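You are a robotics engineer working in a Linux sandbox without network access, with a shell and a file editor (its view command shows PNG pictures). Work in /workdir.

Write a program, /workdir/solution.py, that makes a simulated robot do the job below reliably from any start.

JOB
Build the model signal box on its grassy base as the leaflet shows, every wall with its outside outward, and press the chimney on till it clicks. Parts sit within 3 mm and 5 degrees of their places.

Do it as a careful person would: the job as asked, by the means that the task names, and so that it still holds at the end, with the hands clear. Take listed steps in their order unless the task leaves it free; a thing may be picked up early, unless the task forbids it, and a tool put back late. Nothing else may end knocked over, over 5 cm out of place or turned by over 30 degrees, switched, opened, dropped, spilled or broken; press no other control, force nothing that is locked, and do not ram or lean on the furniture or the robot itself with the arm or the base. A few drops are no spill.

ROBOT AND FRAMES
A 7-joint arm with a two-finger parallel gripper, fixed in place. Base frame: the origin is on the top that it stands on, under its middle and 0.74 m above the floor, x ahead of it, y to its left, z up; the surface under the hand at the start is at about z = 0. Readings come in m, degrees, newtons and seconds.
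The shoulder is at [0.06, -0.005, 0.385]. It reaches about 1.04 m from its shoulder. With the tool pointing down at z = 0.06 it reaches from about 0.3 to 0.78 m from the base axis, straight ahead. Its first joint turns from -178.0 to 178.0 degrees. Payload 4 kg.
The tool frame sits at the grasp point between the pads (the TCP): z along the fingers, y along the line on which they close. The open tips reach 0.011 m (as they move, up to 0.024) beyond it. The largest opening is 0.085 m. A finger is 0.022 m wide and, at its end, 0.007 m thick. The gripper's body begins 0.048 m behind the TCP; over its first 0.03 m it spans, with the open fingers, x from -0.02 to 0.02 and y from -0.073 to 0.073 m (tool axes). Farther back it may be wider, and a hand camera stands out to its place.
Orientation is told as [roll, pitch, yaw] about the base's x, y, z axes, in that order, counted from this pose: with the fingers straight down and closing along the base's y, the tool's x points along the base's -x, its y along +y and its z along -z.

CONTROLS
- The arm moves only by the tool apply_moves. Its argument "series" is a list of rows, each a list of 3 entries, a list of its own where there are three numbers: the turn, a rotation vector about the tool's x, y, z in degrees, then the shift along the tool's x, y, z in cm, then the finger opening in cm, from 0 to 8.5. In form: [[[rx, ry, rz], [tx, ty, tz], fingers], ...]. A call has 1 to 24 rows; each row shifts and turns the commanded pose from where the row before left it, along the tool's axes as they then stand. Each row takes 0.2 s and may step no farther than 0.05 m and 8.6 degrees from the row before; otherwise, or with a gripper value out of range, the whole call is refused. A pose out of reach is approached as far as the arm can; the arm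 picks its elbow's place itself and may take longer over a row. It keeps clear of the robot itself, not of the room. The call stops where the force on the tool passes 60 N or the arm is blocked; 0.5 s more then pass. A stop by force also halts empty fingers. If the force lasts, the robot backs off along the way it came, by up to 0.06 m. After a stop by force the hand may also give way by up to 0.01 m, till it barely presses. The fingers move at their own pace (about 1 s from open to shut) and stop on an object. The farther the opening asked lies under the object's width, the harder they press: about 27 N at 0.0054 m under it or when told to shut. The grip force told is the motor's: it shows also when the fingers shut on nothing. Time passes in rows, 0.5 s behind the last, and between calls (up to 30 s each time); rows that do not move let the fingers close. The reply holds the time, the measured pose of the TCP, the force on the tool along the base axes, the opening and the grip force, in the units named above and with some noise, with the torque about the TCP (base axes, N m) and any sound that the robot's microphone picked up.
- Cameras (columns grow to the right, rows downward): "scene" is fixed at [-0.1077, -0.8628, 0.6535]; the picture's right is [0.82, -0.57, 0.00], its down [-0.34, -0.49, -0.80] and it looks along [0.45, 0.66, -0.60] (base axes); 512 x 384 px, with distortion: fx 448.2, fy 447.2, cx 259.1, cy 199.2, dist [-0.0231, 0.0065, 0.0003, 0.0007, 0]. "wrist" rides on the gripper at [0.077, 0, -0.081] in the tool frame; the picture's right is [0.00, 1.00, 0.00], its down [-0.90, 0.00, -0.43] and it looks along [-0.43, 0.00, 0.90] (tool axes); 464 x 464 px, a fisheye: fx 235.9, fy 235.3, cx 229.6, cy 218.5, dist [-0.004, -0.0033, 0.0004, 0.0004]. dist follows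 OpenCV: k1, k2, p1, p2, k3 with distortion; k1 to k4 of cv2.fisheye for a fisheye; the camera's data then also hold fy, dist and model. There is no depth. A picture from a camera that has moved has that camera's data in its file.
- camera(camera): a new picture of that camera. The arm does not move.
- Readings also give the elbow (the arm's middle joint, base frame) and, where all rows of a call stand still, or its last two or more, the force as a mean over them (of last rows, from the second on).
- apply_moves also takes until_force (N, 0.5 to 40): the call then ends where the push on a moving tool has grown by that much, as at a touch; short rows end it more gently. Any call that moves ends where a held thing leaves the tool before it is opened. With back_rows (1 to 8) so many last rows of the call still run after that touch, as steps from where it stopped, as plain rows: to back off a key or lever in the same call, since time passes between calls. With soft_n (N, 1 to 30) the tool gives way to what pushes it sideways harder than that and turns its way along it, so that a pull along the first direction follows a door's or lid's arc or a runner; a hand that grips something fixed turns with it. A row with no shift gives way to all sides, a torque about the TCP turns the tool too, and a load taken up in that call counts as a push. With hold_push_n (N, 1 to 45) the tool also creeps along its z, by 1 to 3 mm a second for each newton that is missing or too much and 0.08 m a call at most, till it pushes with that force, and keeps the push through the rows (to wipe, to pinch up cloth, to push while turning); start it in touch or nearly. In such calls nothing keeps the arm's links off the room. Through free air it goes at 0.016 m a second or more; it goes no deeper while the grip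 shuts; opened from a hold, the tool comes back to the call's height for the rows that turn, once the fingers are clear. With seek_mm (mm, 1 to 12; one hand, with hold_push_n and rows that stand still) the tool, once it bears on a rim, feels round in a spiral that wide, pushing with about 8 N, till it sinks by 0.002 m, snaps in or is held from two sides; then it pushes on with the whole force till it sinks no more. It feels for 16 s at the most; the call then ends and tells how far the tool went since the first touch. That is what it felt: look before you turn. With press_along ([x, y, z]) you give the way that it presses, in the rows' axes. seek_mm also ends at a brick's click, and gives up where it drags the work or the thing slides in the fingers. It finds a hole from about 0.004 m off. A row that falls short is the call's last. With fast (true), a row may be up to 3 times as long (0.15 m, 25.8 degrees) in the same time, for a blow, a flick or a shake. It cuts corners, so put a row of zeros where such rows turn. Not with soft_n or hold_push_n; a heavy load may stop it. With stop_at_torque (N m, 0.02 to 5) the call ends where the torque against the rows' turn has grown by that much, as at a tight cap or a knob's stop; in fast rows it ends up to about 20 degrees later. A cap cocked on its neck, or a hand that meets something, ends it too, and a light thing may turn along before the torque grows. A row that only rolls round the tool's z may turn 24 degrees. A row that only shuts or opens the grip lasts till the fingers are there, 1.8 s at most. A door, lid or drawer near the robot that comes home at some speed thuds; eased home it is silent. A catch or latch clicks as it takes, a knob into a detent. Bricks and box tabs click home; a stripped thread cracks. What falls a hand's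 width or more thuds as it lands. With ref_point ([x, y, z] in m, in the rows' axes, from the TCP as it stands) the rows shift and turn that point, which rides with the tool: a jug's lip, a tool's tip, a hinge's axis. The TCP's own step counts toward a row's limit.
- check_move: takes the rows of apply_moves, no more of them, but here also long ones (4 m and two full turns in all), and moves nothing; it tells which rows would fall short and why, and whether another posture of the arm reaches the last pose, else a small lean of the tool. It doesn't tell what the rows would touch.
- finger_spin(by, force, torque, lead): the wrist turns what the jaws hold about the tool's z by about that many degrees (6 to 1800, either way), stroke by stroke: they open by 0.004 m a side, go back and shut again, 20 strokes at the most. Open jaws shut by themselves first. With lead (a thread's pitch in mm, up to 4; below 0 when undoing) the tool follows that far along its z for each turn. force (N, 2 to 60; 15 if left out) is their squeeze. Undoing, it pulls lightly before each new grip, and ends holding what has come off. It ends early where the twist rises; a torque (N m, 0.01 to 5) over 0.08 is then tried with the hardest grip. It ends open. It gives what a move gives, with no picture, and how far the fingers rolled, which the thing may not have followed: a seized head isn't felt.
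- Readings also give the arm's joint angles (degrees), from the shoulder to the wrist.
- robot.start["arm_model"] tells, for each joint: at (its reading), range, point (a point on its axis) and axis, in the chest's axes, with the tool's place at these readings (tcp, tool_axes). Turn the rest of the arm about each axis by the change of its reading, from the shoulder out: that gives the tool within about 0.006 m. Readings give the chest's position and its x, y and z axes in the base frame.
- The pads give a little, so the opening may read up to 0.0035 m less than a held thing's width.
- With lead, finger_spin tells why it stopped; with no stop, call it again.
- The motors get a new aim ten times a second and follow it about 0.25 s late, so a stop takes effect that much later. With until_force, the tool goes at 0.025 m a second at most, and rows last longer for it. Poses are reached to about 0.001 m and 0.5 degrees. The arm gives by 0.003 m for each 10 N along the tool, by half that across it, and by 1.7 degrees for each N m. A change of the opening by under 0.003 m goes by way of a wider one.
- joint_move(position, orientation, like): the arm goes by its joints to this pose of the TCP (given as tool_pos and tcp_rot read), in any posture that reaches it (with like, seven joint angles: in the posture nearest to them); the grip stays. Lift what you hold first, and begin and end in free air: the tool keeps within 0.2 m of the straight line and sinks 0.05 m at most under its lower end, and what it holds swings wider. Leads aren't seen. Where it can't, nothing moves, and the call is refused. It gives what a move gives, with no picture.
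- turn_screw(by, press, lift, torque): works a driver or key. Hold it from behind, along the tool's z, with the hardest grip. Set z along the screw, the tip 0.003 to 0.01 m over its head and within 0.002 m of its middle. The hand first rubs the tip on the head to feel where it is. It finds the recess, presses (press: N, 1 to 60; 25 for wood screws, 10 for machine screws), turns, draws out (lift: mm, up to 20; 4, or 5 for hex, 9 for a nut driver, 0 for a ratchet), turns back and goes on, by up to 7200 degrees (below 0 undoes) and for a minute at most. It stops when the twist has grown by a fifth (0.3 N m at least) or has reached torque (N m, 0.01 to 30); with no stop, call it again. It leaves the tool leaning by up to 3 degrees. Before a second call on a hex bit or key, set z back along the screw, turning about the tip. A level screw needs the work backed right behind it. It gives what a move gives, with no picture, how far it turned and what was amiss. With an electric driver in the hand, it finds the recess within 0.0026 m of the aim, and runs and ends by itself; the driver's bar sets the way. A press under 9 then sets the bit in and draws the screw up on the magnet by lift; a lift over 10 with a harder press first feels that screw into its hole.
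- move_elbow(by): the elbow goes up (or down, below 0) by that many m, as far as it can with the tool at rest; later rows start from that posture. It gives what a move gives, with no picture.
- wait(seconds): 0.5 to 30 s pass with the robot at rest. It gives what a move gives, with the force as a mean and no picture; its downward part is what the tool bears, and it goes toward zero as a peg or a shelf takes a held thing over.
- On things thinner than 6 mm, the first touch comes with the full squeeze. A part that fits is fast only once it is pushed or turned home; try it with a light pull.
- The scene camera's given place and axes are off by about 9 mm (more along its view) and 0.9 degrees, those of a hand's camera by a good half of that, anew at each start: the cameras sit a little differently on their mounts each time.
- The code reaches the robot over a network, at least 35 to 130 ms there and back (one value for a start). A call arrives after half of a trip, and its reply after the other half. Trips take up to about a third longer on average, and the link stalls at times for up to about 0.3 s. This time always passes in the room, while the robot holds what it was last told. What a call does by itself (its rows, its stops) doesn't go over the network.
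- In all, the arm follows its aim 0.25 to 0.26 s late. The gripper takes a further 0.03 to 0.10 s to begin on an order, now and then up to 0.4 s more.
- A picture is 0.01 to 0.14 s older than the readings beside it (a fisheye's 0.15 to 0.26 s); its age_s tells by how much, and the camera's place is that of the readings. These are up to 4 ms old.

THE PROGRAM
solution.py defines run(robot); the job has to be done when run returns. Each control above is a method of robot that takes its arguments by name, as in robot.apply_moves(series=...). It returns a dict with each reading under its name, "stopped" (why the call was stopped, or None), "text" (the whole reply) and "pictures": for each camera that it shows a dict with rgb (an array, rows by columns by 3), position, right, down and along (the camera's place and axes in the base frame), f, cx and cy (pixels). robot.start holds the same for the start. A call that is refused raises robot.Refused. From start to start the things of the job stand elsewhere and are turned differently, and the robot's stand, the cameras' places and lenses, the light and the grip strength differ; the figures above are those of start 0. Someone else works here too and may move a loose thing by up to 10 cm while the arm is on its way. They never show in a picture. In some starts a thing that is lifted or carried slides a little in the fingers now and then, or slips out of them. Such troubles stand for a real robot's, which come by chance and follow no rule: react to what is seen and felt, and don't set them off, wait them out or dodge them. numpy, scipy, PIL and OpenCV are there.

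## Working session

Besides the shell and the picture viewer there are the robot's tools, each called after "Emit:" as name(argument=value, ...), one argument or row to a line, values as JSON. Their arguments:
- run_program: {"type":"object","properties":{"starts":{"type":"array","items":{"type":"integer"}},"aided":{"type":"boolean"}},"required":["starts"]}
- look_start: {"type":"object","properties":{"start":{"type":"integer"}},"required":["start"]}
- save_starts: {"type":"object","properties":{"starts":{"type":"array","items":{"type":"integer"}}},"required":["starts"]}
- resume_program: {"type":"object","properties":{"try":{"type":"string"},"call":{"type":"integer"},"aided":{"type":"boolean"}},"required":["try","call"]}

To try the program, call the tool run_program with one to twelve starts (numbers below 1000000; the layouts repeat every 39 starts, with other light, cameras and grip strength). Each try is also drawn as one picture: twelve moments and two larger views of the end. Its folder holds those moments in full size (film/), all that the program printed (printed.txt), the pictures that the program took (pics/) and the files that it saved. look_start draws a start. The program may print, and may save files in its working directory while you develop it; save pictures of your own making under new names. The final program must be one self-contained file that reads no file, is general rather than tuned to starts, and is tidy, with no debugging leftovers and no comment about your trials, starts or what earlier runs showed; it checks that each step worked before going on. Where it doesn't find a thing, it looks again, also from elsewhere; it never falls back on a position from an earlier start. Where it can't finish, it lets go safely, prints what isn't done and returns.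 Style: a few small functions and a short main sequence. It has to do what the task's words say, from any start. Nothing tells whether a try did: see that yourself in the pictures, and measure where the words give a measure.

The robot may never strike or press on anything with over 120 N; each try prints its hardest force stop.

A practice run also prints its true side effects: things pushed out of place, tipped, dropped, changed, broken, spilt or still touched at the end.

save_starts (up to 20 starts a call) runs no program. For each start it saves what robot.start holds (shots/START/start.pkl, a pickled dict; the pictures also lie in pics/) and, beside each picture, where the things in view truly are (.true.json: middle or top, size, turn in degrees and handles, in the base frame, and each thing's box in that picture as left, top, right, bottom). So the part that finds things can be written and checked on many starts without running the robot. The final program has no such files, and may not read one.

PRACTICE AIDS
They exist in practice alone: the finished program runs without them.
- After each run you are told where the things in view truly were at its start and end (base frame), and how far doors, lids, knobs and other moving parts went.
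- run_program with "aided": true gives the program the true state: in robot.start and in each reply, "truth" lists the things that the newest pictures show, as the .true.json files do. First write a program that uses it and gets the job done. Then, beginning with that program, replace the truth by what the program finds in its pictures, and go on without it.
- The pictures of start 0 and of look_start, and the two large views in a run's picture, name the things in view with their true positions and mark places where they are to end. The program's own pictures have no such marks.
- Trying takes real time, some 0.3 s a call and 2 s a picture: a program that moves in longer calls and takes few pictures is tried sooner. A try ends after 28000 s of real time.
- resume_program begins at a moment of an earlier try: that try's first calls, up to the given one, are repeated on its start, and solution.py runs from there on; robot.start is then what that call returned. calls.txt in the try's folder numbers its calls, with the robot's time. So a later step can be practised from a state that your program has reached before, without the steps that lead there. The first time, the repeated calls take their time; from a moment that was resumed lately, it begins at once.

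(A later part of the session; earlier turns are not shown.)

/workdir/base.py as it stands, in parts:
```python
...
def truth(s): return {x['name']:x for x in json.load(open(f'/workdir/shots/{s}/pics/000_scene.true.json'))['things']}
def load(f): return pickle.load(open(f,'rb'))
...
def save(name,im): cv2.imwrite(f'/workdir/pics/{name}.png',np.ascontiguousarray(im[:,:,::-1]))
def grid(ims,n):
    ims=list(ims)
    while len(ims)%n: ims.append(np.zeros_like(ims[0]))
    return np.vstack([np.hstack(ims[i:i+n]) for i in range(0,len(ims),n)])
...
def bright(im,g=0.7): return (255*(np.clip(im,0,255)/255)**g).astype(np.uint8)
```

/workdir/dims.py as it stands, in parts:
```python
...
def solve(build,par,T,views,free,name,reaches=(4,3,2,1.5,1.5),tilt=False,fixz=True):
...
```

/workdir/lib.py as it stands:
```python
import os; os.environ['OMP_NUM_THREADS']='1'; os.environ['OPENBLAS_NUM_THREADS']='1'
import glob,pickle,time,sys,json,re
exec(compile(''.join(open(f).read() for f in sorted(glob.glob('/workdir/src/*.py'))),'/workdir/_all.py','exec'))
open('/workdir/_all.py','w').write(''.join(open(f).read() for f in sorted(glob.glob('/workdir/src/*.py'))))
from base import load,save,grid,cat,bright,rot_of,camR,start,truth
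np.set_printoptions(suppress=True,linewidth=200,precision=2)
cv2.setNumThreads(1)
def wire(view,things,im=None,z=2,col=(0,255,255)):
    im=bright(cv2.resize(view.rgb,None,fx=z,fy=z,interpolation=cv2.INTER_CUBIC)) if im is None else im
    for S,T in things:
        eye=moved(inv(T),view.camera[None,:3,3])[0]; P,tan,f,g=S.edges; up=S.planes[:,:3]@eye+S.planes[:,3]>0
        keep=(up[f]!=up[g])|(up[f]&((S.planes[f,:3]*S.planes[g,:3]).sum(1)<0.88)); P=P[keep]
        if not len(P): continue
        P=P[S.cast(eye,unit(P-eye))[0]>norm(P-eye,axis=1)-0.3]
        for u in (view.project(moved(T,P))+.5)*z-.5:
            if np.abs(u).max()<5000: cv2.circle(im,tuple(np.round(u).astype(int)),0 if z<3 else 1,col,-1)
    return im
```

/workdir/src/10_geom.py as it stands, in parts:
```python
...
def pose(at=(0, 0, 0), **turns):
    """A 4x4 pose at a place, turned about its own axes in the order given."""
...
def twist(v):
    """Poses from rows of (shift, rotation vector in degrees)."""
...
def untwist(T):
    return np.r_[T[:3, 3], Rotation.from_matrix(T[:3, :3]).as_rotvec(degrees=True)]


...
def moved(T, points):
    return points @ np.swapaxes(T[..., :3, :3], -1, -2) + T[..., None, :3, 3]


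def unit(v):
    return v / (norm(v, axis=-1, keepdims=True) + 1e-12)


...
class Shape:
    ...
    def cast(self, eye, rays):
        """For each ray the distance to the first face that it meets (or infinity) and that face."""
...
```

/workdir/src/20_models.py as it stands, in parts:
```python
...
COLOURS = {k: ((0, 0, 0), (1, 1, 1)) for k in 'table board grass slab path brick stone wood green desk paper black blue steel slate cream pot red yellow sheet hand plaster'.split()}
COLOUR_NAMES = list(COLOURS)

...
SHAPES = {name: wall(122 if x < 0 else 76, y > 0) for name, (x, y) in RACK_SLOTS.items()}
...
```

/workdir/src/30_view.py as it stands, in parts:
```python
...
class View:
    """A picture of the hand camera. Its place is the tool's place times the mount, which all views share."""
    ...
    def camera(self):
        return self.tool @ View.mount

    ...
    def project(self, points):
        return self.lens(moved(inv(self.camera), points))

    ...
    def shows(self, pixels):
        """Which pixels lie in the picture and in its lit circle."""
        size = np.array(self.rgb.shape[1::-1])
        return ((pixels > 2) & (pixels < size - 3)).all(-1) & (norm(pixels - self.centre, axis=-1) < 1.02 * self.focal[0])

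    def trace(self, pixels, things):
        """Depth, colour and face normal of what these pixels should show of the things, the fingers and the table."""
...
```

```bash
cd /workdir && cat dims.py lay.py && python lay.py | head -60; ls runs/008_start17 | head -40
```

```text
# dev: fit part dimensions
import sys,pickle
COLOUR_NAMES='table board grass slab path brick stone wood green desk paper black blue steel slate cream pot red yellow sheet hand plaster'.split()
exec(open('src/10_geom.py').read())
from base import load,save,grid,project,rays,rectify
GAMMA=float(sys.argv[2]) if len(sys.argv)>2 else 1.0
C=load('cal0.pkl')
for p in C: p['position']=p['position']*1000; p['lin']=((p['rgb']/255.)**GAMMA).astype(np.float32)
med=np.median([p['rgb'] for p in C],0).mean(2); MASK=cv2.erode((med>75).astype(np.uint8),np.ones((9,9)))
def matches(S,T,p,reach,clear=2.0):
    eye=moved(inv(T),p['position'][None])[0]; P,tan,f,g=S.edges
    up=S.planes[:,:3]@eye+S.planes[:,3]>0
    keep=(up[f]!=up[g])|(up[f]&((S.planes[f,:3]*S.planes[g,:3]).sum(1)<0.88))
    idx=np.flatnonzero(keep); P,tan=P[keep],tan[keep]
    uv=project(p,moved(T,P)); t=project(p,moved(T,P+tan*0.5))-uv; ln=norm(t,axis=1); t=unit(t); n=t[:,::-1]*[1,-1]
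    ok=(uv>4).all(1)&(uv<459).all(1)&(ln>0.15); ok[ok]=MASK[uv[ok,1].astype(int),uv[ok,0].astype(int)]>0
    d=norm(P-eye,axis=1); ok&=S.cast(eye,unit(P-eye))[0]>d-0.3
    idx,P,uv,n,t=idx[ok],P[ok],uv[ok],n[ok],t[ok]
    if not len(P): return None
    side=[S.cast(eye,rays(p,uv+n*s)@T[:3,:3]) for s in(-clear,-.5,.5,clear)]
    key=[np.where(np.isfinite(d)[:,None],np.c_[S.colours[f],S.planes[f,:3]],-1) for d,f in side]
    same=lambda a,b:norm(a-b,axis=1)<0.5
    ok=same(key[0],key[1])&same(key[2],key[3])&~same(key[1],key[2])
    s=np.arange(-reach-1,reach+1.01,0.5)
    m=(uv[:,None,None]+n[:,None,None]*s[:,None,None]+t[:,None,None]*np.array([-1.5,0,1.5])[:,None]).astype(np.float32).reshape(len(uv),-1,2)
    prof=cv2.remap(p['lin'],m[...,0],m[...,1],cv2.INTER_CUBIC).reshape(len(uv),len(s),3,3).mean(2)
    G=norm(prof[:,2:]-prof[:,:-2],axis=2); s=s[1:-1]
    k=(G*np.exp(-.5*(s/reach/1.2)**2))[:,1:-1].argmax(1)+1; r=np.arange(len(k)); a,b,c=G[r,k-1],G[r,k],G[r,k+1]
    ok&=(b>=a)&(b>=c)&(b/(prof[r,k+1].mean(1)+0.03)>0.06*GAMMA)
    off=s[k]+0.5*0.5*(a-c)/(a-2*b+c-1e-9)
    return idx[ok],(uv+n*off[:,None])[ok],n[ok]
def solve(build,par,T,views,free,name,reaches=(4,3,2,1.5,1.5),tilt=False,fixz=True):
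    par=dict(par)
    for reach in reaches:
        S=Shape(build(**par)); M=[(C[v],matches(S,T,C[v],reach)) for v in views]; M=[(p,m) for p,m in M if m is not None]
        D=[]
        for k in free:
            for h in (1e-4,-1e-4,3e-3):
                S2=Shape(build(**{**par,k:par[k]+h}))
                if len(S2.edges[0])==len(S.edges[0]): D.append((S2.edges[0]-S.edges[0])/h); break
            else: print('topology',k); D.append(0*S.edges[0])
        D=np.array(D).reshape(len(free),-1,3) if free else np.zeros((0,len(S.edges[0]),3))
        def res(x):
            P=moved(T@twist(x[:6]),S.edges[0]+np.tensordot(x[6:],D,1))
            return np.r_[np.concatenate([((project(p,P[i])-uv)*n).sum(1) for p,(i,uv,n) in M]),x[2]*(3000 if fixz else .01),x[3:5]*(.01 if tilt else 3000),x[6:]*0.05]
        o=least_squares(res,np.zeros(6+len(free)),loss='cauchy',f_scale=reach/4); x=o.x
        T=T@twist(x[:6]); par.update({k:par[k]+v for k,v in zip(free,x[6:])})
    print(name,'n',len(o.fun),'mad %.2f'%np.median(np.abs(o.fun)),untwist(T).round(2).tolist(),{k:round(float(par[k]),2) for k in free})
    return Shape(build(**par)),T,par
def overlay(S,T,v,n=460,allm=True):
    p=C[v]; c=moved(T,S.middle[None])[0]; uv=project(p,moved(T,S.corners)); lo,hi=uv.min(0)-6,uv.max(0)+6; z=n/(hi-lo).max(); mid=(lo+hi)/2
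    A=np.array([[z,0,n/2-z*mid[0]],[0,z,n/2-z*mid[1]]]); im=(255*(cv2.warpAffine(p['rgb'],A,(n,n),flags=cv2.INTER_CUBIC)/255)**0.7).astype(np.uint8)
    eye=moved(inv(T),p['position'][None])[0]; P,tan,f,g=S.edges; up=S.planes[:,:3]@eye+S.planes[:,3]>0
    keep=(up[f]!=up[g])|(up[f]&((S.planes[f,:3]*S.planes[g,:3]).sum(1)<0.95)); P=P[keep]; P=P[S.cast(eye,unit(P-eye))[0]>norm(P-eye,axis=1)-0.3]
    for u in project(p,moved(T,P))@A[:,:2].T+A[:,2]: cv2.circle(im,tuple(np.round(u).astype(int)),1,(0,255,255),-1)
    return im
def posts(z,colour,cx=0,ox=72.3,oy=49.3,ex=62,ey=39,lx=58.5,ly=35.5,sw=7,wx=65.8,wy=42.8):
    out=[]
    def b(x0,x1,y0,y1): out.append(box((x1-x0,y1-y0),z,colour,(cx+sx*(x0+x1)/2,sy*(y0+y1)/2)))
    for sx in(-1,1):
        for sy in(-1,1):
            b(ex,ox,ey,oy); b(lx,ex,wy+sw/2,oy); b(wx+sw/2,ox,ly,ey); b(lx,wx-sw/2,ly,wy-sw/2)
    return out
def rim(size,z,colour,at,t=2):
    return [box((size[0]+2*t,t),z,colour,(at[0],at[1]+s*(size[1]+t)/2)) for s in(-1,1)]+[box((t,size[1]),z,colour,(at[0]+s*(size[0]+t)/2,at[1])) for s in(-1,1)]
def base(L,W,H,cx,sl,sw_,sx,ph,ox,oy,ex,ey,sw,wx,wy,lx,ly,px,py,pl,pw):
    return [box((L,W),(0,H),'grass'),box((sl,sw_),(H,H+.2),'slab',(sx,0)),box((pl,pw),(H,H+.2),'path',(px,py))]+posts((H+.2,ph),'brick',cx,ox,oy,ex,ey,lx,ly,sw,wx,wy)+rim((72,20),(H+.2,H+3),'slab',(36,0))+rim((72,24),(H+.2,H+3),'path',(-77.5,11))+[drum(4,(ph,ph+6),'stone',(cx+a*67,b*44),8) for a in(-1,1) for b in(-1,1)]
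def floor(L,W,H,ph,ox,oy,ex,ey,sw,wx,wy,lx,ly,dx,dy,dl,dw,dh,rx,ry,rl,rw,rt,rh,px,py,pd,pz,ql,qw):
    return [box((L,W),(0,H),'wood'),box((dl,dw),(H,dh),'desk',(dx,dy)),box((ql,qw),(dh,dh+.4),'paper',(dx,dy))]+posts((H,ph),'green',0,ox,oy,ex,ey,lx,ly,sw,wx,wy)+rim((rl,rw),(H,rh),'black',(rx,ry),rt)+[drum(pd,(H,pz),'black',(px,py),8)]
def roof(L,W,z0,z1,tl,tw,z2,vl,vw,cl,cw,z3,z4,sx,sy,ss,sz,pd,pz):
    return [box((L,W),(z0,z1),'slate'),box((L,W),(z1,z2),'slate',top=(tl,tw)),box((vl,vw),(z2-3,z3),'cream'),box((cl,cw),(z3,z4),'stone'),box((ss,ss),(10,sz),'stone',(sx,sy)),drum(pd,(sz,pz),'stone',(sx,sy),8)]
def lever(L,W,H,d,top,p):
    return [box((L,W),(0,H),'black')]+[drum(d,(H,top),c,((i-2.5)*p,0),6) for i,c in enumerate('red red black blue black yellow'.split())]
def lock(L,W,H,p,t,e,z0):
    return [box((L,W),(0,H),'blue')]+[box((t,W+2*e),(z0,H+e),'steel',((i-2.5)*p,0)) for i in range(6)]
def stove(d,h,d2,h2,d3,h3): return [drum(d,(0,h),'black'),drum(d2,(h,h2),'black'),drum(d3,(h2,h3),'black')]
def chim(d,h,d2,h2,d3,h3): return [box((d,d),(0,h),'brick'),box((d2,d2),(h,h2),'stone'),drum(d3,(h2,h3),'pot')]
def stair(L,W,H,run,t,N=10):
    out=[]
    for i in range(N):
        x0=-L/2+i*run; x1=L/2 if i==N-1 else x0+run; z=H*(i+1)/N
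        out+=[box((x1-x0,W),(0,z),'brick',((x0+x1)/2,0)),box((x1-x0,W),(z,z+t),'stone',((x0+x1)/2,0))]
    return out
J={'base':(base,dict(L=260,W=150,H=16,cx=36.3,sl=156,sw_=110,sx=36.5,ph=73,ox=72.3,oy=49.3,ex=62,ey=39,lx=58.5,ly=35.5,sw=6.8,wx=65.8,wy=42.8,px=-116,py=-40,pl=24,pw=70),pose((302,-117,0),z=-86),range(10),''),
'floor':(floor,dict(L=146,W=100,H=6,ph=56,ox=72.3,oy=49.3,ex=62,ey=39,lx=58.5,ly=35.5,sw=6.8,wx=65.8,wy=42.8,dx=-6,dy=14,dl=34,dw=14,dh=28,rx=-8,ry=-20,rl=62,rw=16,rt=2,rh=9,px=38,py=18,pd=4,pz=12,ql=14,qw=9),pose((252,-370,13),z=-90),list(range(10,17))+[17,20,21],''),
'roof':(roof,dict(L=162,W=116,z0=6,z1=9,tl=56,tw=12,z2=30,vl=40,vw=14,cl=42,cw=15,z3=47,z4=48,sx=42,sy=32,ss=16,sz=25.3,pd=5,pz=31),pose((393,-375,6),z=-90),[10,13,14,15,16,17,18,19,20,21],'tl tw z2 z3 pd'),
'lever':(lever,dict(L=60,W=14,H=12,d=2.6,top=26,p=10),pose((463,-545,0),z=89),range(22,32),'d top p'),
'lock':(lock,dict(L=70,W=18,H=26,p=10,t=2,e=.3,z0=2),pose((367,-540,6),z=-65),range(25,33),'t e z0'),
'stove':(stove,dict(d=15,h=22,d2=16,h2=24,d3=3.6,h3=36),pose((281,-560,0)),[27,28,29,30,31,32,33,34,35],''),
'chim':(chim,dict(d=14,h=26,d2=16,h2=28,d3=7,h3=35),pose((84,-331,0),z=61),[10,37,38,40,41,42,43],''),
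'stair':(stair,dict(L=70,W=22,H=60,run=6,t=.8),pose((71,-441,0),z=43),range(36,44),'t')}
if __name__=='__main__':
    ims=[]
    for k in sys.argv[1].split(','):
        b,par,T,views,fixed=J[k]; views=list(views)
        S,T,_=solve(b,par,T,views,[],k,(4,3)); S,T,par=solve(b,par,T,views,[q for q in par if q not in fixed.split()],k)
        ims+=[overlay(S,T,views[int(i)]) for i in np.linspace(0,len(views)-1,4)]
    save('a',grid(ims,4))
import json,pickle
short={'grassy kit base':'base','plain long brick wall':'rack','locking frame':'lock','cabin floor':'floor','lever frame':'lever','round stove':'stove','slate roof':'roof','brick staircase':'stair','brick chimney':'chim'}
for s in range(40):
    t={x['name']:x for x in json.load(open(f'shots/{s}/pics/000_scene.true.json'))['things']}
    d=pickle.load(open(f'shots/{s}/start.pkl','rb'))
    o=f"{s:2d} n{len(t)} "
    for k,v in short.items():
        if k in t:
            x=t[k]; o+=f"{v} {x['centre'][0]*1000:.0f},{x['centre'][1]*1000:.0f},{x['foot_top_z'][0]*1000:.0f}/{x['yaw']:.0f}"+(f"t{x['tilt']}" if x['tilt'] else '')+' '
    print(o)
 0 n16 base 302,-117,0/-86 rack 363,236,6/-90 lock 367,-540,6/-65 floor 252,-370,13/-90 lever 463,-545,0/89 stove 281,-560,0/-138 roof 393,-375,6/-90 stair 71,-441,0/43 chim 84,-331,0/61 
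 1 n16 base 301,74,0/-88 rack 357,423,6/-87 lock 407,-201,6/-164 floor 252,-170,13/-90 lever 176,-373,0/-87t6 stove 382,-319,6/-112 roof 70,-233,0/90 stair 141,-104,6/-38 chim 413,-5,0/102 
 2 n16 base 315,-112,0/-92 rack 363,236,6/-90 lock 76,-248,0/-42 floor 252,-370,13/-90 lever 610,-418,0/104 stove 210,-519,6/58 roof 393,-375,6/-90 stair 78,-529,0/-18 chim 158,-300,6/16 
 3 n16 base 342,-124,0/-87 rack 362,239,6/-90 lock 219,-528,6/153 floor 385,-580,0/-102t3 lever 78,-429,0/-133 stove 209,-621,0/107 roof 393,-375,6/-90 stair 181,-234,0/95 chim 99,-298,0/137 
 4 n16 base 295,-120,0/-90 rack 363,236,6/-90 lock 65,-502,0/170 floor 218,-582,0/25t3 lever 508,-499,0/104 stove 493,-377,0/-49 roof 393,-375,6/-90 stair 108,-269,0/27 chim 104,-418,0/150 
 5 n16 base 302,-120,0/-80 rack 363,236,6/-90 lock 270,-631,0/-71 floor 252,-370,13/-90 lever 454,-501,6/-84 stove 91,-436,0/-30 roof 393,-375,6/-90 stair 316,-516,6/-180 chim 279,-569,0/-128 
 6 n16 base 328,-126,0/82 rack 358,237,6/-88 lock 131,-381,0/134t8 floor 252,-370,13/-90 lever 398,-564,0/-115t7 stove 464,-519,0/-115 roof 393,-375,6/-90 stair 254,-519,6/-47 chim 255,-637,0/154 
 7 n16 base 311,-122,0/-92 rack 363,236,6/-90 lock 200,-525,6/38 floor 252,-370,13/-90 lever 342,-636,0/-17 stove 125,-337,-4/91t88 roof 448,-416,6/-174 stair 73,-400,0/65 chim 450,-526,6/-55 
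 8 n16 base 334,-78,0/-96 rack 363,286,6/-90 lock 494,-320,0/-63 floor 204,-499,0/90t5 lever 165,-292,6/-58 stove 324,-475,6/-40 roof 393,-325,6/-90 stair 72,-240,0/26 chim 101,-411,0/16 
 9 n16 base 309,-124,0/-87 rack 363,236,6/-90 lock 74,-373,0/-145 floor 239,-345,13/-15 lever 67,-447,0/-48 stove 318,-492,6/-116 roof 393,-375,6/-90 stair 288,-588,0/124 chim 520,-490,0/50 
10 n16 base 324,-209,0/-95 rack 363,136,6/-90 lock 146,-444,6/139 floor 252,-470,13/-90 lever 246,-707,0/-157 stove 358,-640,6/-148 roof 393,-475,6/-90 stair 91,-558,0/-145 chim 269,-572,6/83 
11 n16 base 306,-69,0/-76 rack 363,286,6/-90 lock 438,-560,0/39 floor 252,-320,13/-90 lever 73,-253,0/160 stove 256,-531,0/-159 roof 393,-325,6/-90 stair 277,-441,6/156 chim 569,-358,0/-164 
12 n16 base 306,-64,0/-93 rack 363,286,6/-90 lock 72,-494,0/-48 floor 373,-545,0/-177t3 lever 219,-309,6/37 stove 292,-226,0/47 roof 370,-317,6/-7 stair 80,-308,0/-158 chim 252,-241,6/109 
13 n16 base 304,-125,0/-94 rack 363,236,6/-90 lock 164,-362,6/-94 floor 252,-370,13/-90 lever 75,-439,0/165 stove 272,-499,6/-65 roof 393,-375,6/-90 stair 71,-510,0/-18 chim 142,-222,0/97 
14 n16 base 278,-170,0/92 rack 363,186,6/-90 lock 70,-499,0/27 floor 223,-465,13/-32 lever 250,-660,0/-33 stove 486,-639,0/-89 roof 432,-521,6/-80 stair 139,-356,6/-1 chim 91,-563,0/10 
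15 n16 base 313,68,0/-94 rack 363,436,6/-90 lock 124,-290,0/121t8 floor 273,-179,13/-95 lever 229,-348,0/-45t14 stove 397,-337,6/-24 roof 504,-229,0/-91 stair 382,-193,6/-156 chim 446,-72,0/-89 
16 n16 base 317,-107,0/-84 rack 363,236,6/-90 lock 132,-453,0/-88t22 floor 162,-328,0/1t6 lever 311,-652,0/58 stove 502,-414,0/25 roof 393,-375,6/-90 stair 230,-561,0/-25t10 chim 531,-452,0/-51 
17 n16 base 295,80,0/-90 rack 363,436,6/-90 lock 164,-227,6/47 floor 306,-175,6/-34t4 lever 137,-97,0/30t11 stove 423,-78,0/-70 roof 534,-293,0/89 stair 413,6,0/85 chim 359,-410,0/-140 
18 n16 base 365,-13,0/-94 rack 363,336,6/-90 lock 91,-465,0/7 floor 273,-301,6/-160t5 lever 56,-250,0/-44 stove 69,-332,0/-7 roof 474,-316,-2/176t5 stair 102,-287,0/-61t90 chim 324,-491,0/-127 
19 n16 base 323,-108,0/-94 rack 363,236,6/-90 lock 178,-216,0/-67 floor 82,-347,0/81t3 lever 392,-617,0/-6 stove 248,-479,6/148 roof 389,-386,6/-90 stair 194,-81,0/79 chim 417,-545,6/-88 
20 n16 base 287,-67,0/-79 rack 313,286,6/-90 lock 49,-442,0/25 floor 14,-309,0/102 lever 368,-340,6/-133 stove 283,-559,0/96 roof 408,-457,-3/-6t6 stair 187,-325,6/-141 chim 117,-336,6/-153 
21 n16 base 276,-125,0/92 rack 363,236,6/-90 lock 75,-467,0/-97 floor 252,-370,13/-90 lever 497,-396,0/-97 stove 407,-646,0/-165 roof 393,-375,6/-90 stair 210,-581,0/159 chim 467,-507,0/145 
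22 n16 base 297,-83,0/-86 rack 352,269,6/-87 lock 151,-244,6/-92 floor 265,-415,6/66t3 lever 307,-573,0/64 stove 432,-481,6/77 roof 469,-364,-2/-175t5 stair 72,-508,0/-24 chim 574,-495,0/-48 
23 n16 base 302,-160,0/-86 rack 363,186,6/-90 lock 184,-594,6/75 floor 237,-367,3/-5t11 lever 504,-651,0/83 stove 418,-266,0/-61 roof 350,-652,-1/-88t3 stair 71,-561,0/8 chim 249,-496,6/-9 
24 n16 base 329,-119,0/85 rack 363,236,6/-90 lock 123,-452,0/-170t6 floor 252,-370,13/-90 lever 474,-621,0/85 stove 474,-516,-4/90t88 roof 381,-391,6/87 stair 24,-567,0/29 chim 590,-431,0/-19 
25 n16 base 304,-124,0/-1 rack 353,221,6/-87 lock 309,-557,0/-151t10 floor 252,-370,13/-90 lever 209,-519,6/-4 stove 622,-466,0/-23 roof 393,-375,6/-90 stair 161,-581,0/-180 chim 124,-504,-1/170t88 
26 n16 base 328,-123,0/117 rack 365,233,6/-91 lock 246,-603,0/90 floor 286,-401,6/89t5 lever 84,-432,0/64 stove 147,-557,0/116 roof 484,-560,-2/151t4 stair 130,-225,0/166 chim 386,-369,6/64 
27 n16 base 322,177,0/-80 rack 363,536,6/-90 lock 523,-279,0/19 floor 252,-70,13/-90 lever 81,-231,0/-83 stove 485,-75,0/-89 roof 393,-75,6/-90 stair 174,-283,0/-7t90 chim 396,-277,0/-107 
28 n16 base 311,-119,0/-91 rack 363,236,6/-90 lock 79,-559,0/103 floor 252,-370,13/-90 lever 545,-535,0/92 stove 186,-576,0/-67 roof 378,-411,6/-86 stair 45,-349,0/-6 chim 435,-210,0/-37 
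29 n16 base 295,80,0/-90 rack 363,436,6/-90 lock 80,-241,0/29 floor 227,-282,6/-22t4 lever 369,-372,0/-169t90 stove 454,-314,6/-26 roof 393,-175,6/-90 stair 425,18,0/-176 chim 511,-230,0/144 
30 n16 base 311,-106,0/-92 rack 363,236,6/-90 lock 91,-366,0/-76 floor 247,-395,13/85 lever 239,-626,0/-32 stove 456,-558,0/-118 roof 393,-375,6/-90 stair 31,-548,0/-46 chim 259,-559,0/65 
31 n16 base 296,91,0/19 rack 363,436,6/-90 lock 264,-372,0/-16t90 floor 252,-170,13/-90 lever 469,-321,0/24t8 stove 497,-195,0/-29 roof 393,-175,6/-90 stair 139,-270,6/2 chim 151,-219,6/89 
32 n16 base 295,-171,0/-92 rack 363,186,6/-90 lock 273,-678,0/170 floor 252,-420,13/-90 lever 446,-662,0/16 stove 167,-553,6/118 roof 393,-425,6/-90 stair 93,-461,0/119 chim 207,-515,6/82 
33 n16 base 308,76,0/-90 rack 363,436,6/-90 lock 285,-330,6/-154 floor 252,-170,13/-90 lever 332,-438,0/113 stove 416,-131,6/178 roof 412,-219,6/1 stair 67,-223,0/5 chim 120,-331,-1/-27t88 
34 n16 base 295,-180,0/-92 rack 363,186,6/-90 lock 269,-616,0/8t90 floor 252,-420,13/-90 lever 66,-450,0/-2 stove 170,-517,6/107 roof 410,-467,6/-171 stair 68,-286,0/-9 chim 422,-233,0/-78 
35 n16 base 295,-170,0/-90 rack 363,186,6/-90 lock 135,-377,0/-136t9 floor 80,-542,0/114t2 lever 364,-580,6/15 stove 483,-525,0/91 roof 393,-425,6/-90 stair 274,-666,0/169 chim 433,-256,0/55 
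36 n16 base 295,-70,0/-90 rack 349,283,6/-85 lock 372,-338,6/-98 floor 252,-320,13/-90 lever 78,-364,0/-149 stove 439,-154,0/-20 roof 498,-398,-2/-150t3 stair 395,-218,0/-87t7 chim 86,-232,0/127 
37 n16 base 296,-112,0/-82 rack 363,236,6/-90 lock 88,-272,0/-92 floor 226,-386,13/28 lever 163,-578,0/-21t90 stove 437,-183,0/25 roof 393,-375,6/-90 stair 427,-505,6/87 chim 64,-450,0/-99 
38 n16 base 300,-132,0/-86 rack 363,236,6/-90 lock 143,-538,0/-159t10 floor 252,-384,13/-90 lever 222,-544,6/143 stove 315,-600,0/-103 roof 393,-388,6/-90 stair 74,-377,0/129 chim 443,-507,6/-166 
39 n16 base 302,-117,0/-86 rack 363,236,6/-90 lock 367,-540,6/-65 floor 252,-370,13/-90 lever 463,-545,0/89 stove 281,-560,0/-138 roof 393,-375,6/-90 stair 71,-441,0/43 chim 84,-331,0/61 
calls.txt
film
film.png
pics
printed.txt
solution.py
v000.pkl
v001.pkl
v002.pkl
v003.pkl
v004.pkl
v005.pkl
v006.pkl
v007.pkl
v008.pkl
v009.pkl
v010.pkl
v011.pkl
v012.pkl
v013.pkl
v014.pkl
v015.pkl
v016.pkl
v017.pkl
v018.pkl
v019.pkl
v020.pkl
v021.pkl
```

```bash
cd /workdir && cat >> lib.py <<'EOF'
def loadview(f):
    d=load(f); p=dict(d['picture']); p['rgb']=cv2.imdecode(p['png'],1)
    v=View(p,d['tool'],d['opening']); v.d=d
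    return v
TRUE_NAMES={'grassy kit base':'base','windowed long brick wall':'windowed wall','plain long brick wall':'plain long wall','plain short brick wall':'plain short wall','cabin floor':'floor','round stove':'stove','slate roof':'roof','brick staircase':'staircase','brick chimney':'chimney','signal box leaflet':'leaflet'}
EOF
cat > t.py <<'EOF'
from lib import *
ims=[]
for s in (17,25):
    for i in range(5):
        ims.append(cv2.resize(loadview(f'runs/008_start{s}/v{i:03d}.pkl').rgb,None,fx=.85,fy=.85,interpolation=cv2.INTER_AREA))
save('a',grid(ims,5))
v=loadview('runs/008_start17/v003.pkl'); print(v.d['picture'].keys()); print(v.d['truth'])
EOF
python t.py | cut -c1-1500
```

```text
dict_keys(['position', 'right', 'down', 'along', 'f', 'cx', 'cy', 'fy', 'dist', 'model', 'age_s', 'png'])
[{'name': 'grassy kit base', 'centre': [0.295, 0.08, 0.04], 'size': [0.26, 0.15, 0.079], 'yaw': -90.0, 'tilt': 0, 'foot_top_z': [0.0, 0.079]}, {'name': 'windowed long brick wall', 'centre': [0.311, 0.436, 0.034], 'size': [0.122, 0.005, 0.056], 'yaw': -90.0, 'tilt': 0, 'foot_top_z': [0.006, 0.062]}, {'name': 'plain long brick wall', 'centre': [0.363, 0.436, 0.034], 'size': [0.122, 0.005, 0.056], 'yaw': -90.0, 'tilt': 0, 'foot_top_z': [0.006, 0.062]}, {'name': 'plain short brick wall', 'centre': [0.311, 0.3, 0.034], 'size': [0.076, 0.005, 0.056], 'yaw': -90.0, 'tilt': 0, 'foot_top_z': [0.006, 0.062]}, {'name': 'brick door wall', 'centre': [0.363, 0.3, 0.034], 'size': [0.076, 0.005, 0.056], 'yaw': -90.0, 'tilt': 0, 'foot_top_z': [0.006, 0.062]}, {'name': 'long glazed wall', 'centre': [0.207, 0.436, 0.031], 'size': [0.122, 0.005, 0.05], 'yaw': -90.0, 'tilt': 0, 'foot_top_z': [0.006, 0.056]}, {'name': 'long boarded wall', 'centre': [0.259, 0.436, 0.031], 'size': [0.122, 0.005, 0.05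], 'yaw': -90.0, 'tilt': 0, 'foot_top_z': [0.006, 0.056]}, {'name': 'boarded door wall', 'centre': [0.207, 0.3, 0.031], 'size': [0.076, 0.005, 0.05], 'yaw': -90.0, 'tilt': 0, 'foot_top_z': [0.006, 0.056]}, {'name': 'short glazed wall', 'centre': [0.259, 0.3, 0.031], 'size': [0.076, 0.005, 0.05], 'yaw': -90.0, 'tilt': 0, 'foot_top_z': [0.006, 0.056]}, {'name': 'locking frame', 'centre': [0.164, -0.227, 0.019], 'size': [0.07, 0.018, 0.026], 'yaw': 47.0, 'tilt': 0, 'foot_top_z': [0.006, 0.032]}, {'name': 'c
```

View /workdir/pics/a.png

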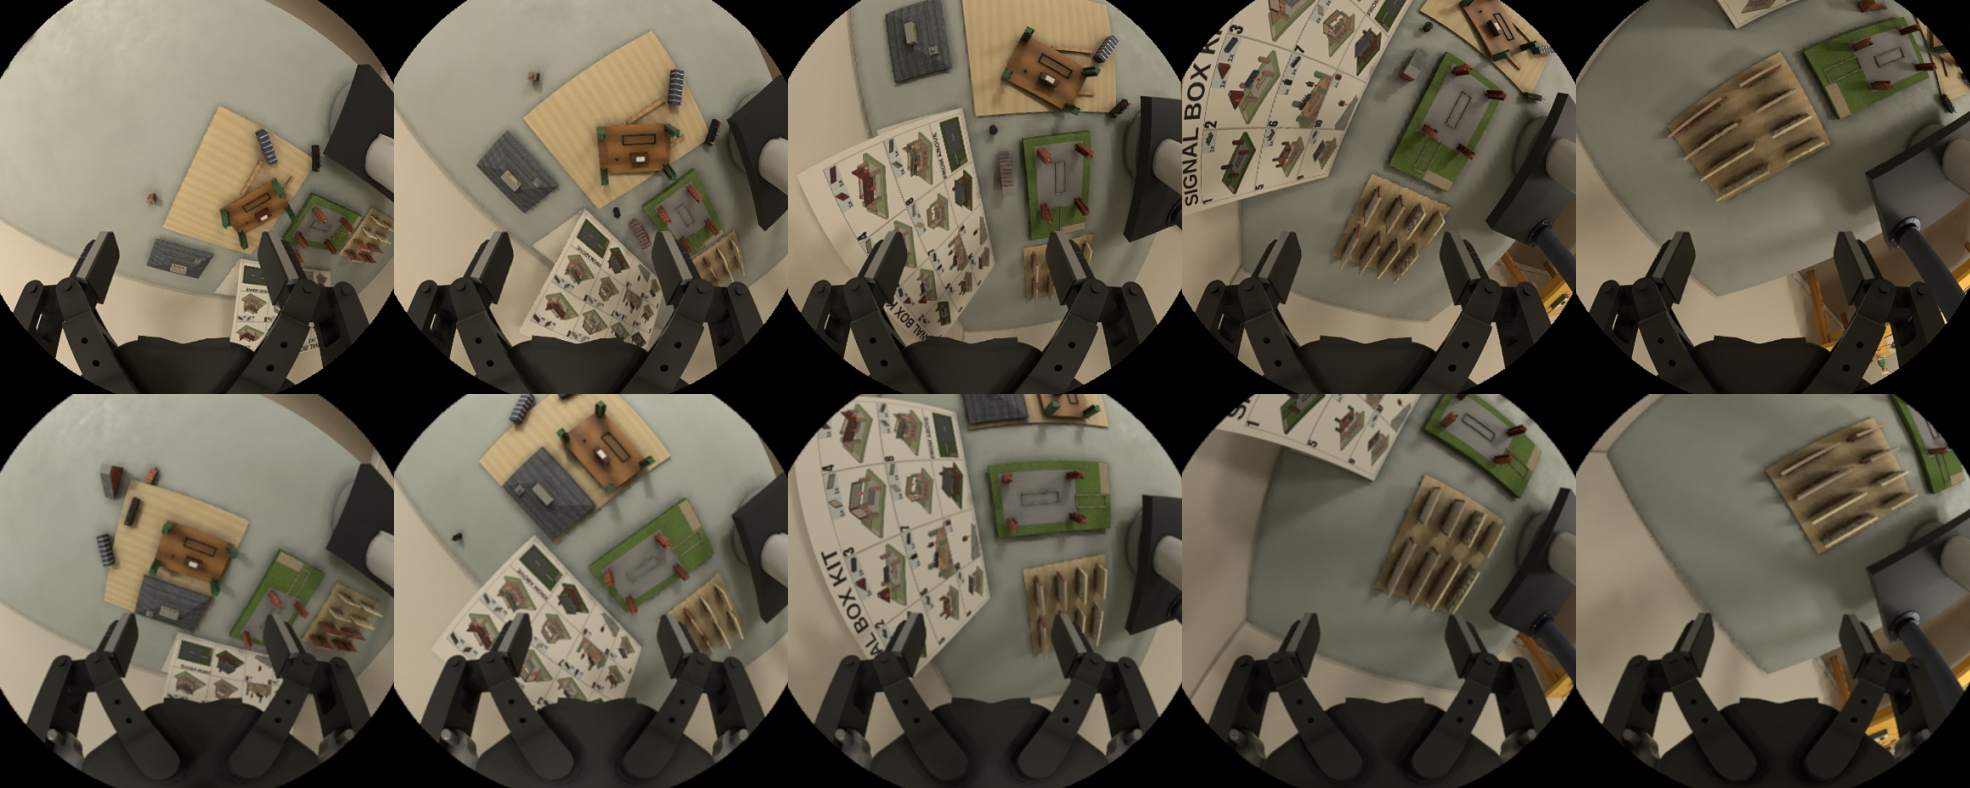

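```bash
cd /workdir && cat > src/35_edges.py <<'EOF'


def edge_marks(view, shape, T, things, reach):
    """Points on a thing's visible edges, the pixels where the picture has them, the ways across, and which were found."""
    eye = view.camera[:3, 3]
    points, along, f, g = shape.edges
    facing = shape.planes @ inv(T) @ np.r_[eye, 1] > 0
    sharp = (shape.planes[f, :3] * shape.planes[g, :3]).sum(1) < .88
    keep = np.flatnonzero(((facing[f] != facing[g]) | (facing[f] & sharp)) & view.shows(view.project(moved(T, points))))
    keep = keep[::len(keep) // 500 + 1]
    points, pixels = points[keep], view.project(moved(T, points[keep]))
    along = view.project(moved(T, points + along[keep])) - pixels
    across = unit(along[:, ::-1]) * (1, -1)
    probes = pixels + across * np.array([-1.8, -.5, .5, 1.8])[:, None, None]
    depth, colour, normal = view.trace(probes.reshape(-1, 2), [(shape, T), *things])
    looks = np.c_[colour, normal].reshape(4, -1, 4)
    change = norm(np.diff(looks, axis=0), axis=2) > .5
    keep = (change[1] & ~change[0] & ~change[2] & (norm(along, axis=1) > .15) & (looks[:, :, 0] != HAND).all(0)
            & (depth.reshape(4, -1)[1:3].min(0) > norm(moved(T, points) - eye, axis=1) - 4))
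    points, pixels, across, along = points[keep], pixels[keep], across[keep], unit(along[keep])
    if not keep.any():
        return points, pixels, across, keep[keep]
    steps = np.arange(-reach - 1, reach + 1.1, .5)
    grid = (pixels[:, None] + across[:, None] * steps[:, None]).astype(np.float32)
    image = view.rgb.astype(np.float32)
    profile = sum(cv2.remap(image, grid + np.float32(s * along[:, None]), None, cv2.INTER_CUBIC) for s in (-1.5, 0, 1.5)) / 3
    slope = norm(profile[:, 2:] - profile[:, :-2], axis=2)
    steps = steps[2:-2]
    best = (slope[:, 1:-1] * np.exp(-(steps / reach) ** 2 / 3)).argmax(1)
    rows = np.arange(len(best))
    a, b, c = (slope[rows, best + i] for i in range(3))
    found = (b >= np.maximum(a, c)) & (b > .06 * (profile[rows, best + 2].mean(1) + 15))
    offset = steps[best] + np.clip((a - c) / (a - 2 * b + c - 1e-6), -1, 1) / 4
    return points, pixels + across * offset[:, None], across, found


def fit_edges(shape, T, views, things, play, reaches=(3, 2, 1.5, 1.5)):
    """Lays a thing's edges on those in the pictures. The play says how far it may be off, in its own axes.
    Gives the pose and the share of its edges that were found in place."""
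    shift, centre = np.zeros(6), pose(shape.middle)

    def placed(v):
        return T @ centre @ twist(v * play) @ inv(centre)

    def misses(v):
        return np.concatenate([((view.project(moved(placed(v), points[found])) - pixels[found]) * across[found]).sum(1)
                               for view, (points, pixels, across, found) in zip(views, marks)])

    for reach in reaches:
        marks = [edge_marks(view, shape, placed(shift), things, reach) for view in views]
        for _ in range(4):
            miss = misses(shift)
            slopes = np.stack([misses(shift + step) - miss for step in np.eye(6) / 100], 1) * 100
            weighted = slopes.T / (1 + (4 * miss / reach) ** 2)
            shift -= np.linalg.solve(weighted @ slopes + np.eye(6), weighted @ miss + shift)
    return placed(shift), (np.abs(misses(shift)) < .7).sum() / (sum(len(mark[0]) for mark in marks) + 10)
EOF
sed -i "s/^COLOUR_NAMES = list(COLOURS)/COLOUR_NAMES = list(COLOURS)\nHAND = COLOUR_NAMES.index('hand')/" src/20_models.py
sed -i '/^from dataclasses/d' src/10_geom.py
cat > t.py <<'EOF'
from lib import *
ims=[]
for s in (18,31):
    for i in (5,6,7,8,9):
        v=loadview(f'runs/008_start{s}/v{i:03d}.pkl'); ims.append(cv2.resize(v.rgb,None,fx=.85,fy=.85,interpolation=cv2.INTER_AREA))
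save('a',grid(ims,5))
EOF
python t.py
```

```text
(no output)
```

View /workdir/pics/a.png

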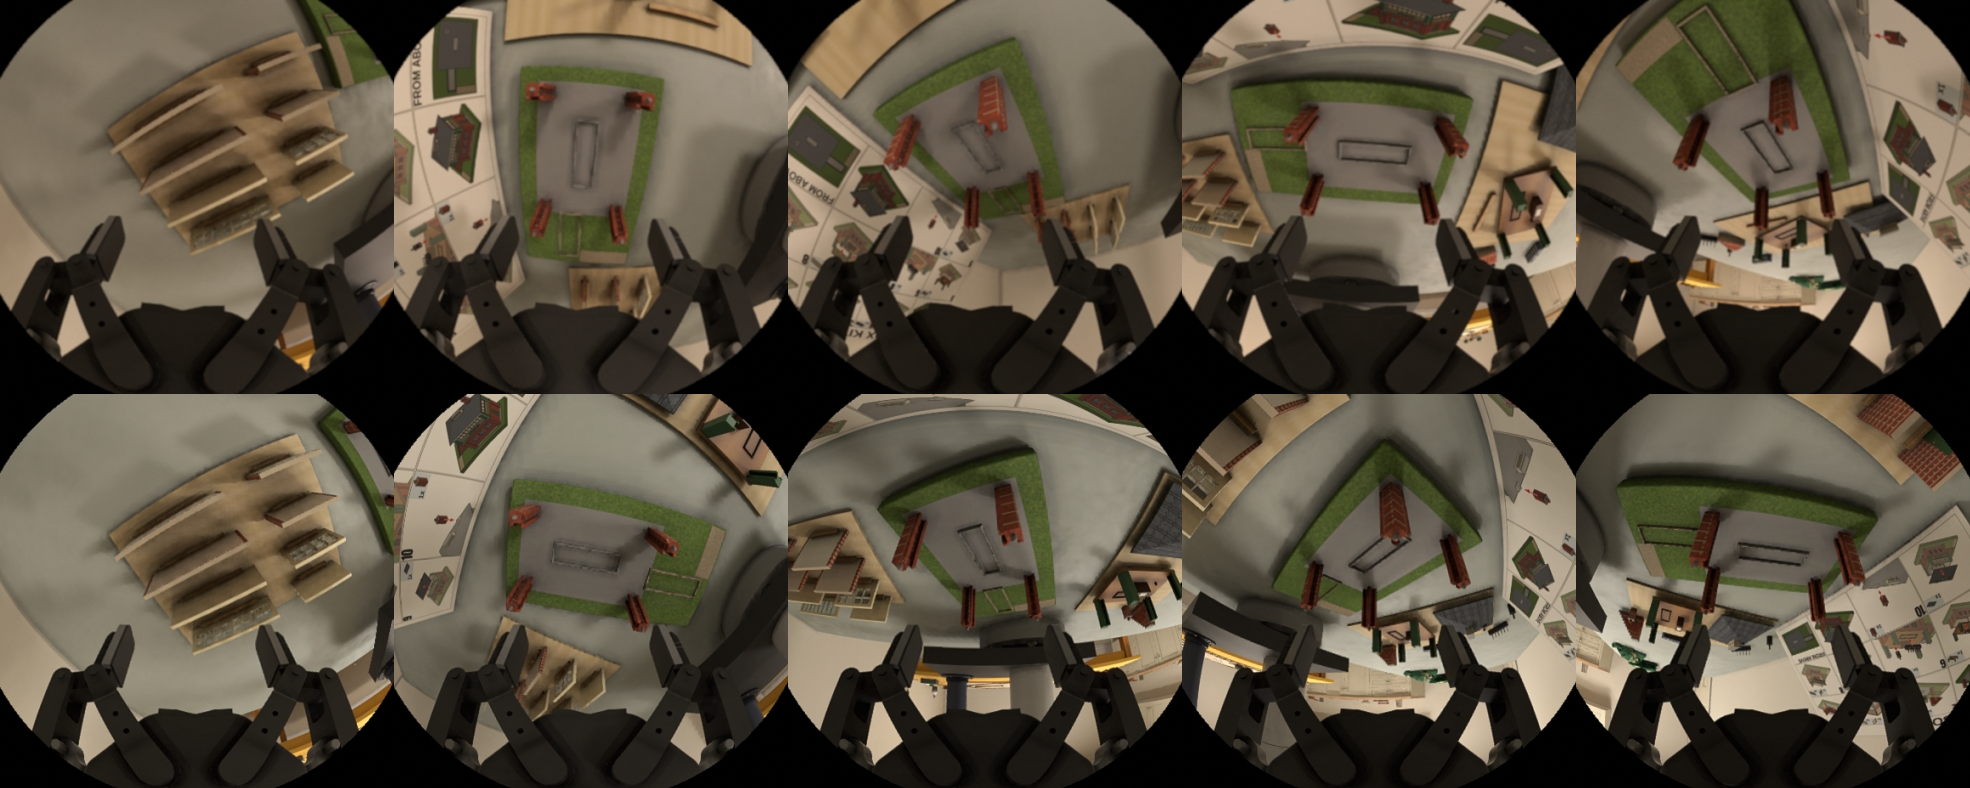

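```bash
cd /workdir && cat >> src/35_edges.py <<'EOF'


def calibrate(shape, sightings):
    """Sets the camera's mount so that the poses of one level thing, as seen in several views, agree. Gives its pose."""
    mount, first = View.mount, sightings[0][1]
    first = pose((*first[:2, 3], 0), z=np.degrees(np.arctan2(first[1, 0], first[0, 0])))
    seen = [(view, view.project(moved(T, shape.corners))) for view, T in sightings]

    def misses(v):
        View.mount = mount @ twist(v[:6])
        points = moved(first @ pose((*v[6:8], 0), z=v[8]), shape.corners)
        return np.concatenate([(view.project(points) - pixels)[view.shows(pixels)].ravel() for view, pixels in seen])

    v = least_squares(misses, np.zeros(9), loss='soft_l1', f_scale=.5).x
    return first @ pose((*v[6:8], 0), z=v[8]), np.median(np.abs(misses(v)))
EOF
cat >> lib.py <<'EOF'
def true_world(things):
    w={}
    for t in things:
        n=TRUE_NAMES.get(t['name'],t['name'])
        if n not in SHAPES: continue
        w[n]=pose(np.array(t['centre'])*1000,z=t['yaw'])@pose(-SHAPES[n].middle)
    return w
def crop(view,shape,T,n=300,things=None,pad=10):
    uv=view.project(moved(T,shape.corners)); lo,hi=uv.min(0)-pad,uv.max(0)+pad; z=n/(hi-lo).max(); mid=(lo+hi)/2
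    A=np.array([[z,0,n/2-z*mid[0]],[0,z,n/2-z*mid[1]]]); im=bright(cv2.warpAffine(view.rgb,A,(n,n),flags=cv2.INTER_CUBIC))
    for S,T in things if things is not None else [(shape,T)]:
        eye=moved(inv(T),view.camera[None,:3,3])[0]; P,tan,f,g=S.edges; up=S.planes[:,:3]@eye+S.planes[:,3]>0
        keep=(up[f]!=up[g])|(up[f]&((S.planes[f,:3]*S.planes[g,:3]).sum(1)<0.88)); P=P[keep]
        if not len(P): continue
        P=P[S.cast(eye,unit(P-eye))[0]>norm(P-eye,axis=1)-0.3]
        for u in view.project(moved(T,P))@A[:,:2].T+A[:,2]:
            if np.abs(u).max()<5000: cv2.circle(im,tuple(np.round(u).astype(int)),1 if z>4 else 0,(0,255,255),-1)
    return im
EOF
cat > t.py <<'EOF'
from lib import *
out={}
for s in (17,18,25,31):
    V=[loadview(f) for f in sorted(glob.glob(f'runs/008_start{s}/v*.pkl'))]
    View.mount=m0=V[0].d['mount']; W=true_world(truth(s).values()); S=SHAPES['base']; B=W['base']
    t=time.time()
    for reaches in [(14,10,7,5,3,2,1.5),(3,2,1.5,1.5)]:
        sg=[]
        for v in V[6:10]:
            T,q=fit_edges(S,B,[v],[],np.array([5,5,5,.5,.5,.5]) if reaches[0]>5 else np.array([5,5,5,3,3,3]),reaches); sg.append((v,T)); print('  ',round(q,2),untwist(inv(B)@T))
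        B,r=calibrate(S,sg); print(s,'mad',r,untwist(inv(m0)@View.mount),'base',untwist(inv(W['base'])@B),time.time()-t)
    out[s]=View.mount,B
pickle.dump(out,open('mounts8.pkl','wb'))
EOF
python t.py
```

```text
   0.78 [-1.77  5.67  5.96  0.47 -0.43  0.23]
   0.65 [ 3.53  5.57  5.37  0.51 -0.5  -0.21]
   0.73 [-2.86  5.64  5.48  0.68  0.13 -0.12]
   0.63 [-6.65  0.11  5.22  0.35  0.68 -0.11]
17 mad 0.08626671195970914 [ 4.07 -4.99  5.94 -0.53  0.36  0.33] base [ 0.1  -0.12 -0.75  0.    0.   -0.05] 0.3853187561035156
   0.75 [-0.07  0.22  0.18  0.16  0.01  0.03]
   0.7 [ 0.09  0.06 -0.14  0.1  -0.12 -0.07]
   0.7 [ 0.21  0.12  0.16  0.25 -0.03  0.03]
   0.64 [-0.09  0.16 -0.16  0.26  0.12 -0.01]
17 mad 0.125200658554391 [ 3.83 -5.43  5.96 -0.66  0.43  0.36] base [ 0.13 -0.13 -0.75  0.    0.   -0.05] 0.5832734107971191
   0.64 [-0.58  4.03 -6.61 -0.08 -0.16 -1.11]
   0.68 [-1.19  4.35 -5.5  -0.61  0.22 -0.68]
   0.67 [-3.05 -2.32 -7.29  0.19 -0.48 -1.  ]
   0.66 [ 2.23 -4.35 -6.43  0.65 -0.15 -0.86]
18 mad 0.17445789752989072 [ 3.98  2.04 -6.13 -0.05  0.   -0.79] base [ 0.15  0.28 -0.75  0.    0.   -0.37] 0.32117629051208496
   0.68 [ 0.11  0.3   0.55  0.1  -0.12 -0.11]
   0.67 [ 0.47 -0.55  0.44 -0.28  0.04  0.02]
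   0.63 [-0.01 -0.16 -0.46  0.2   0.03 -0.12]
   0.65 [ 0.18 -0.01 -0.25  0.22  0.06 -0.07]
18 mad 0.15578512436651692 [ 3.56  1.8  -6.19 -0.1   0.18 -1.13] base [ 0.19  0.28 -0.75  0.    0.   -0.08] 0.5019440650939941
   0.77 [-3.74  5.15 -9.59 -0.34  0.95 -0.47]
   0.72 [-8.53  2.85 -7.16 -0.7   0.56  0.08]
   0.69 [-7.44 -5.51 -7.13 -0.52 -0.48 -0.06]
   0.67 [ 1.83 -9.08 -7.5   0.18 -0.77 -0.14]
25 mad 0.16705819674884026 [-2.99 -0.81 -9.75 -0.54 -0.62 -0.49] base [ 0.03  0.14 -0.75  0.    0.   -0.26] 0.33470630645751953
   0.76 [ 0.01 -0.25  0.08 -0.33  0.17 -0.01]
   0.63 [-0.11 -0.07 -0.27 -0.15  0.21  0.14]
   0.64 [-0.7   0.19 -0.3   0.   -0.01 -0.03]
   0.6 [ 0.11 -0.26 -0.33  0.16 -0.03 -0.11]
25 mad 0.13851826688900815 [-3.18 -1.3  -9.93 -0.68 -0.54 -0.69] base [ 0.09  0.13 -0.75  0.    0.   -0.06] 0.5157208442687988
   0.72 [-1.66 11.39 -8.84 -0.2  -0.01  0.02]
   0.42 [-3.66  4.93 -1.39 -0.01  0.48 -0.01]
   0.71 [-11.52  -9.6   -2.11   0.17  -0.    -0.09]
   0.35 [ 3.77 -7.21  0.7  -0.87 -0.11 -0.04]
31 mad 1.1118972151977857 [-0.35 -4.59 -9.27  0.32  0.07 -0.19] base [ 1.36  2.03 -0.75  0.    0.    0.31] 0.3365616798400879
   0.71 [-1.05  0.19 -2.27 -0.52 -0.08 -0.12]
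   0.6 [-1.11 -0.56  0.12 -0.46 -0.18 -0.17]
   0.39 [-0.05 -0.44  1.51  0.08 -0.14 -0.18]
   0.44 [-0.4  -3.6  -1.18 -1.38  0.99 -1.29]
31 mad 0.3694170365581897 [ -1.65  -5.1  -10.65   0.3    0.4   -0.2 ] base [ 0.8   1.47 -0.75  0.    0.    0.26] 0.5458869934082031
```

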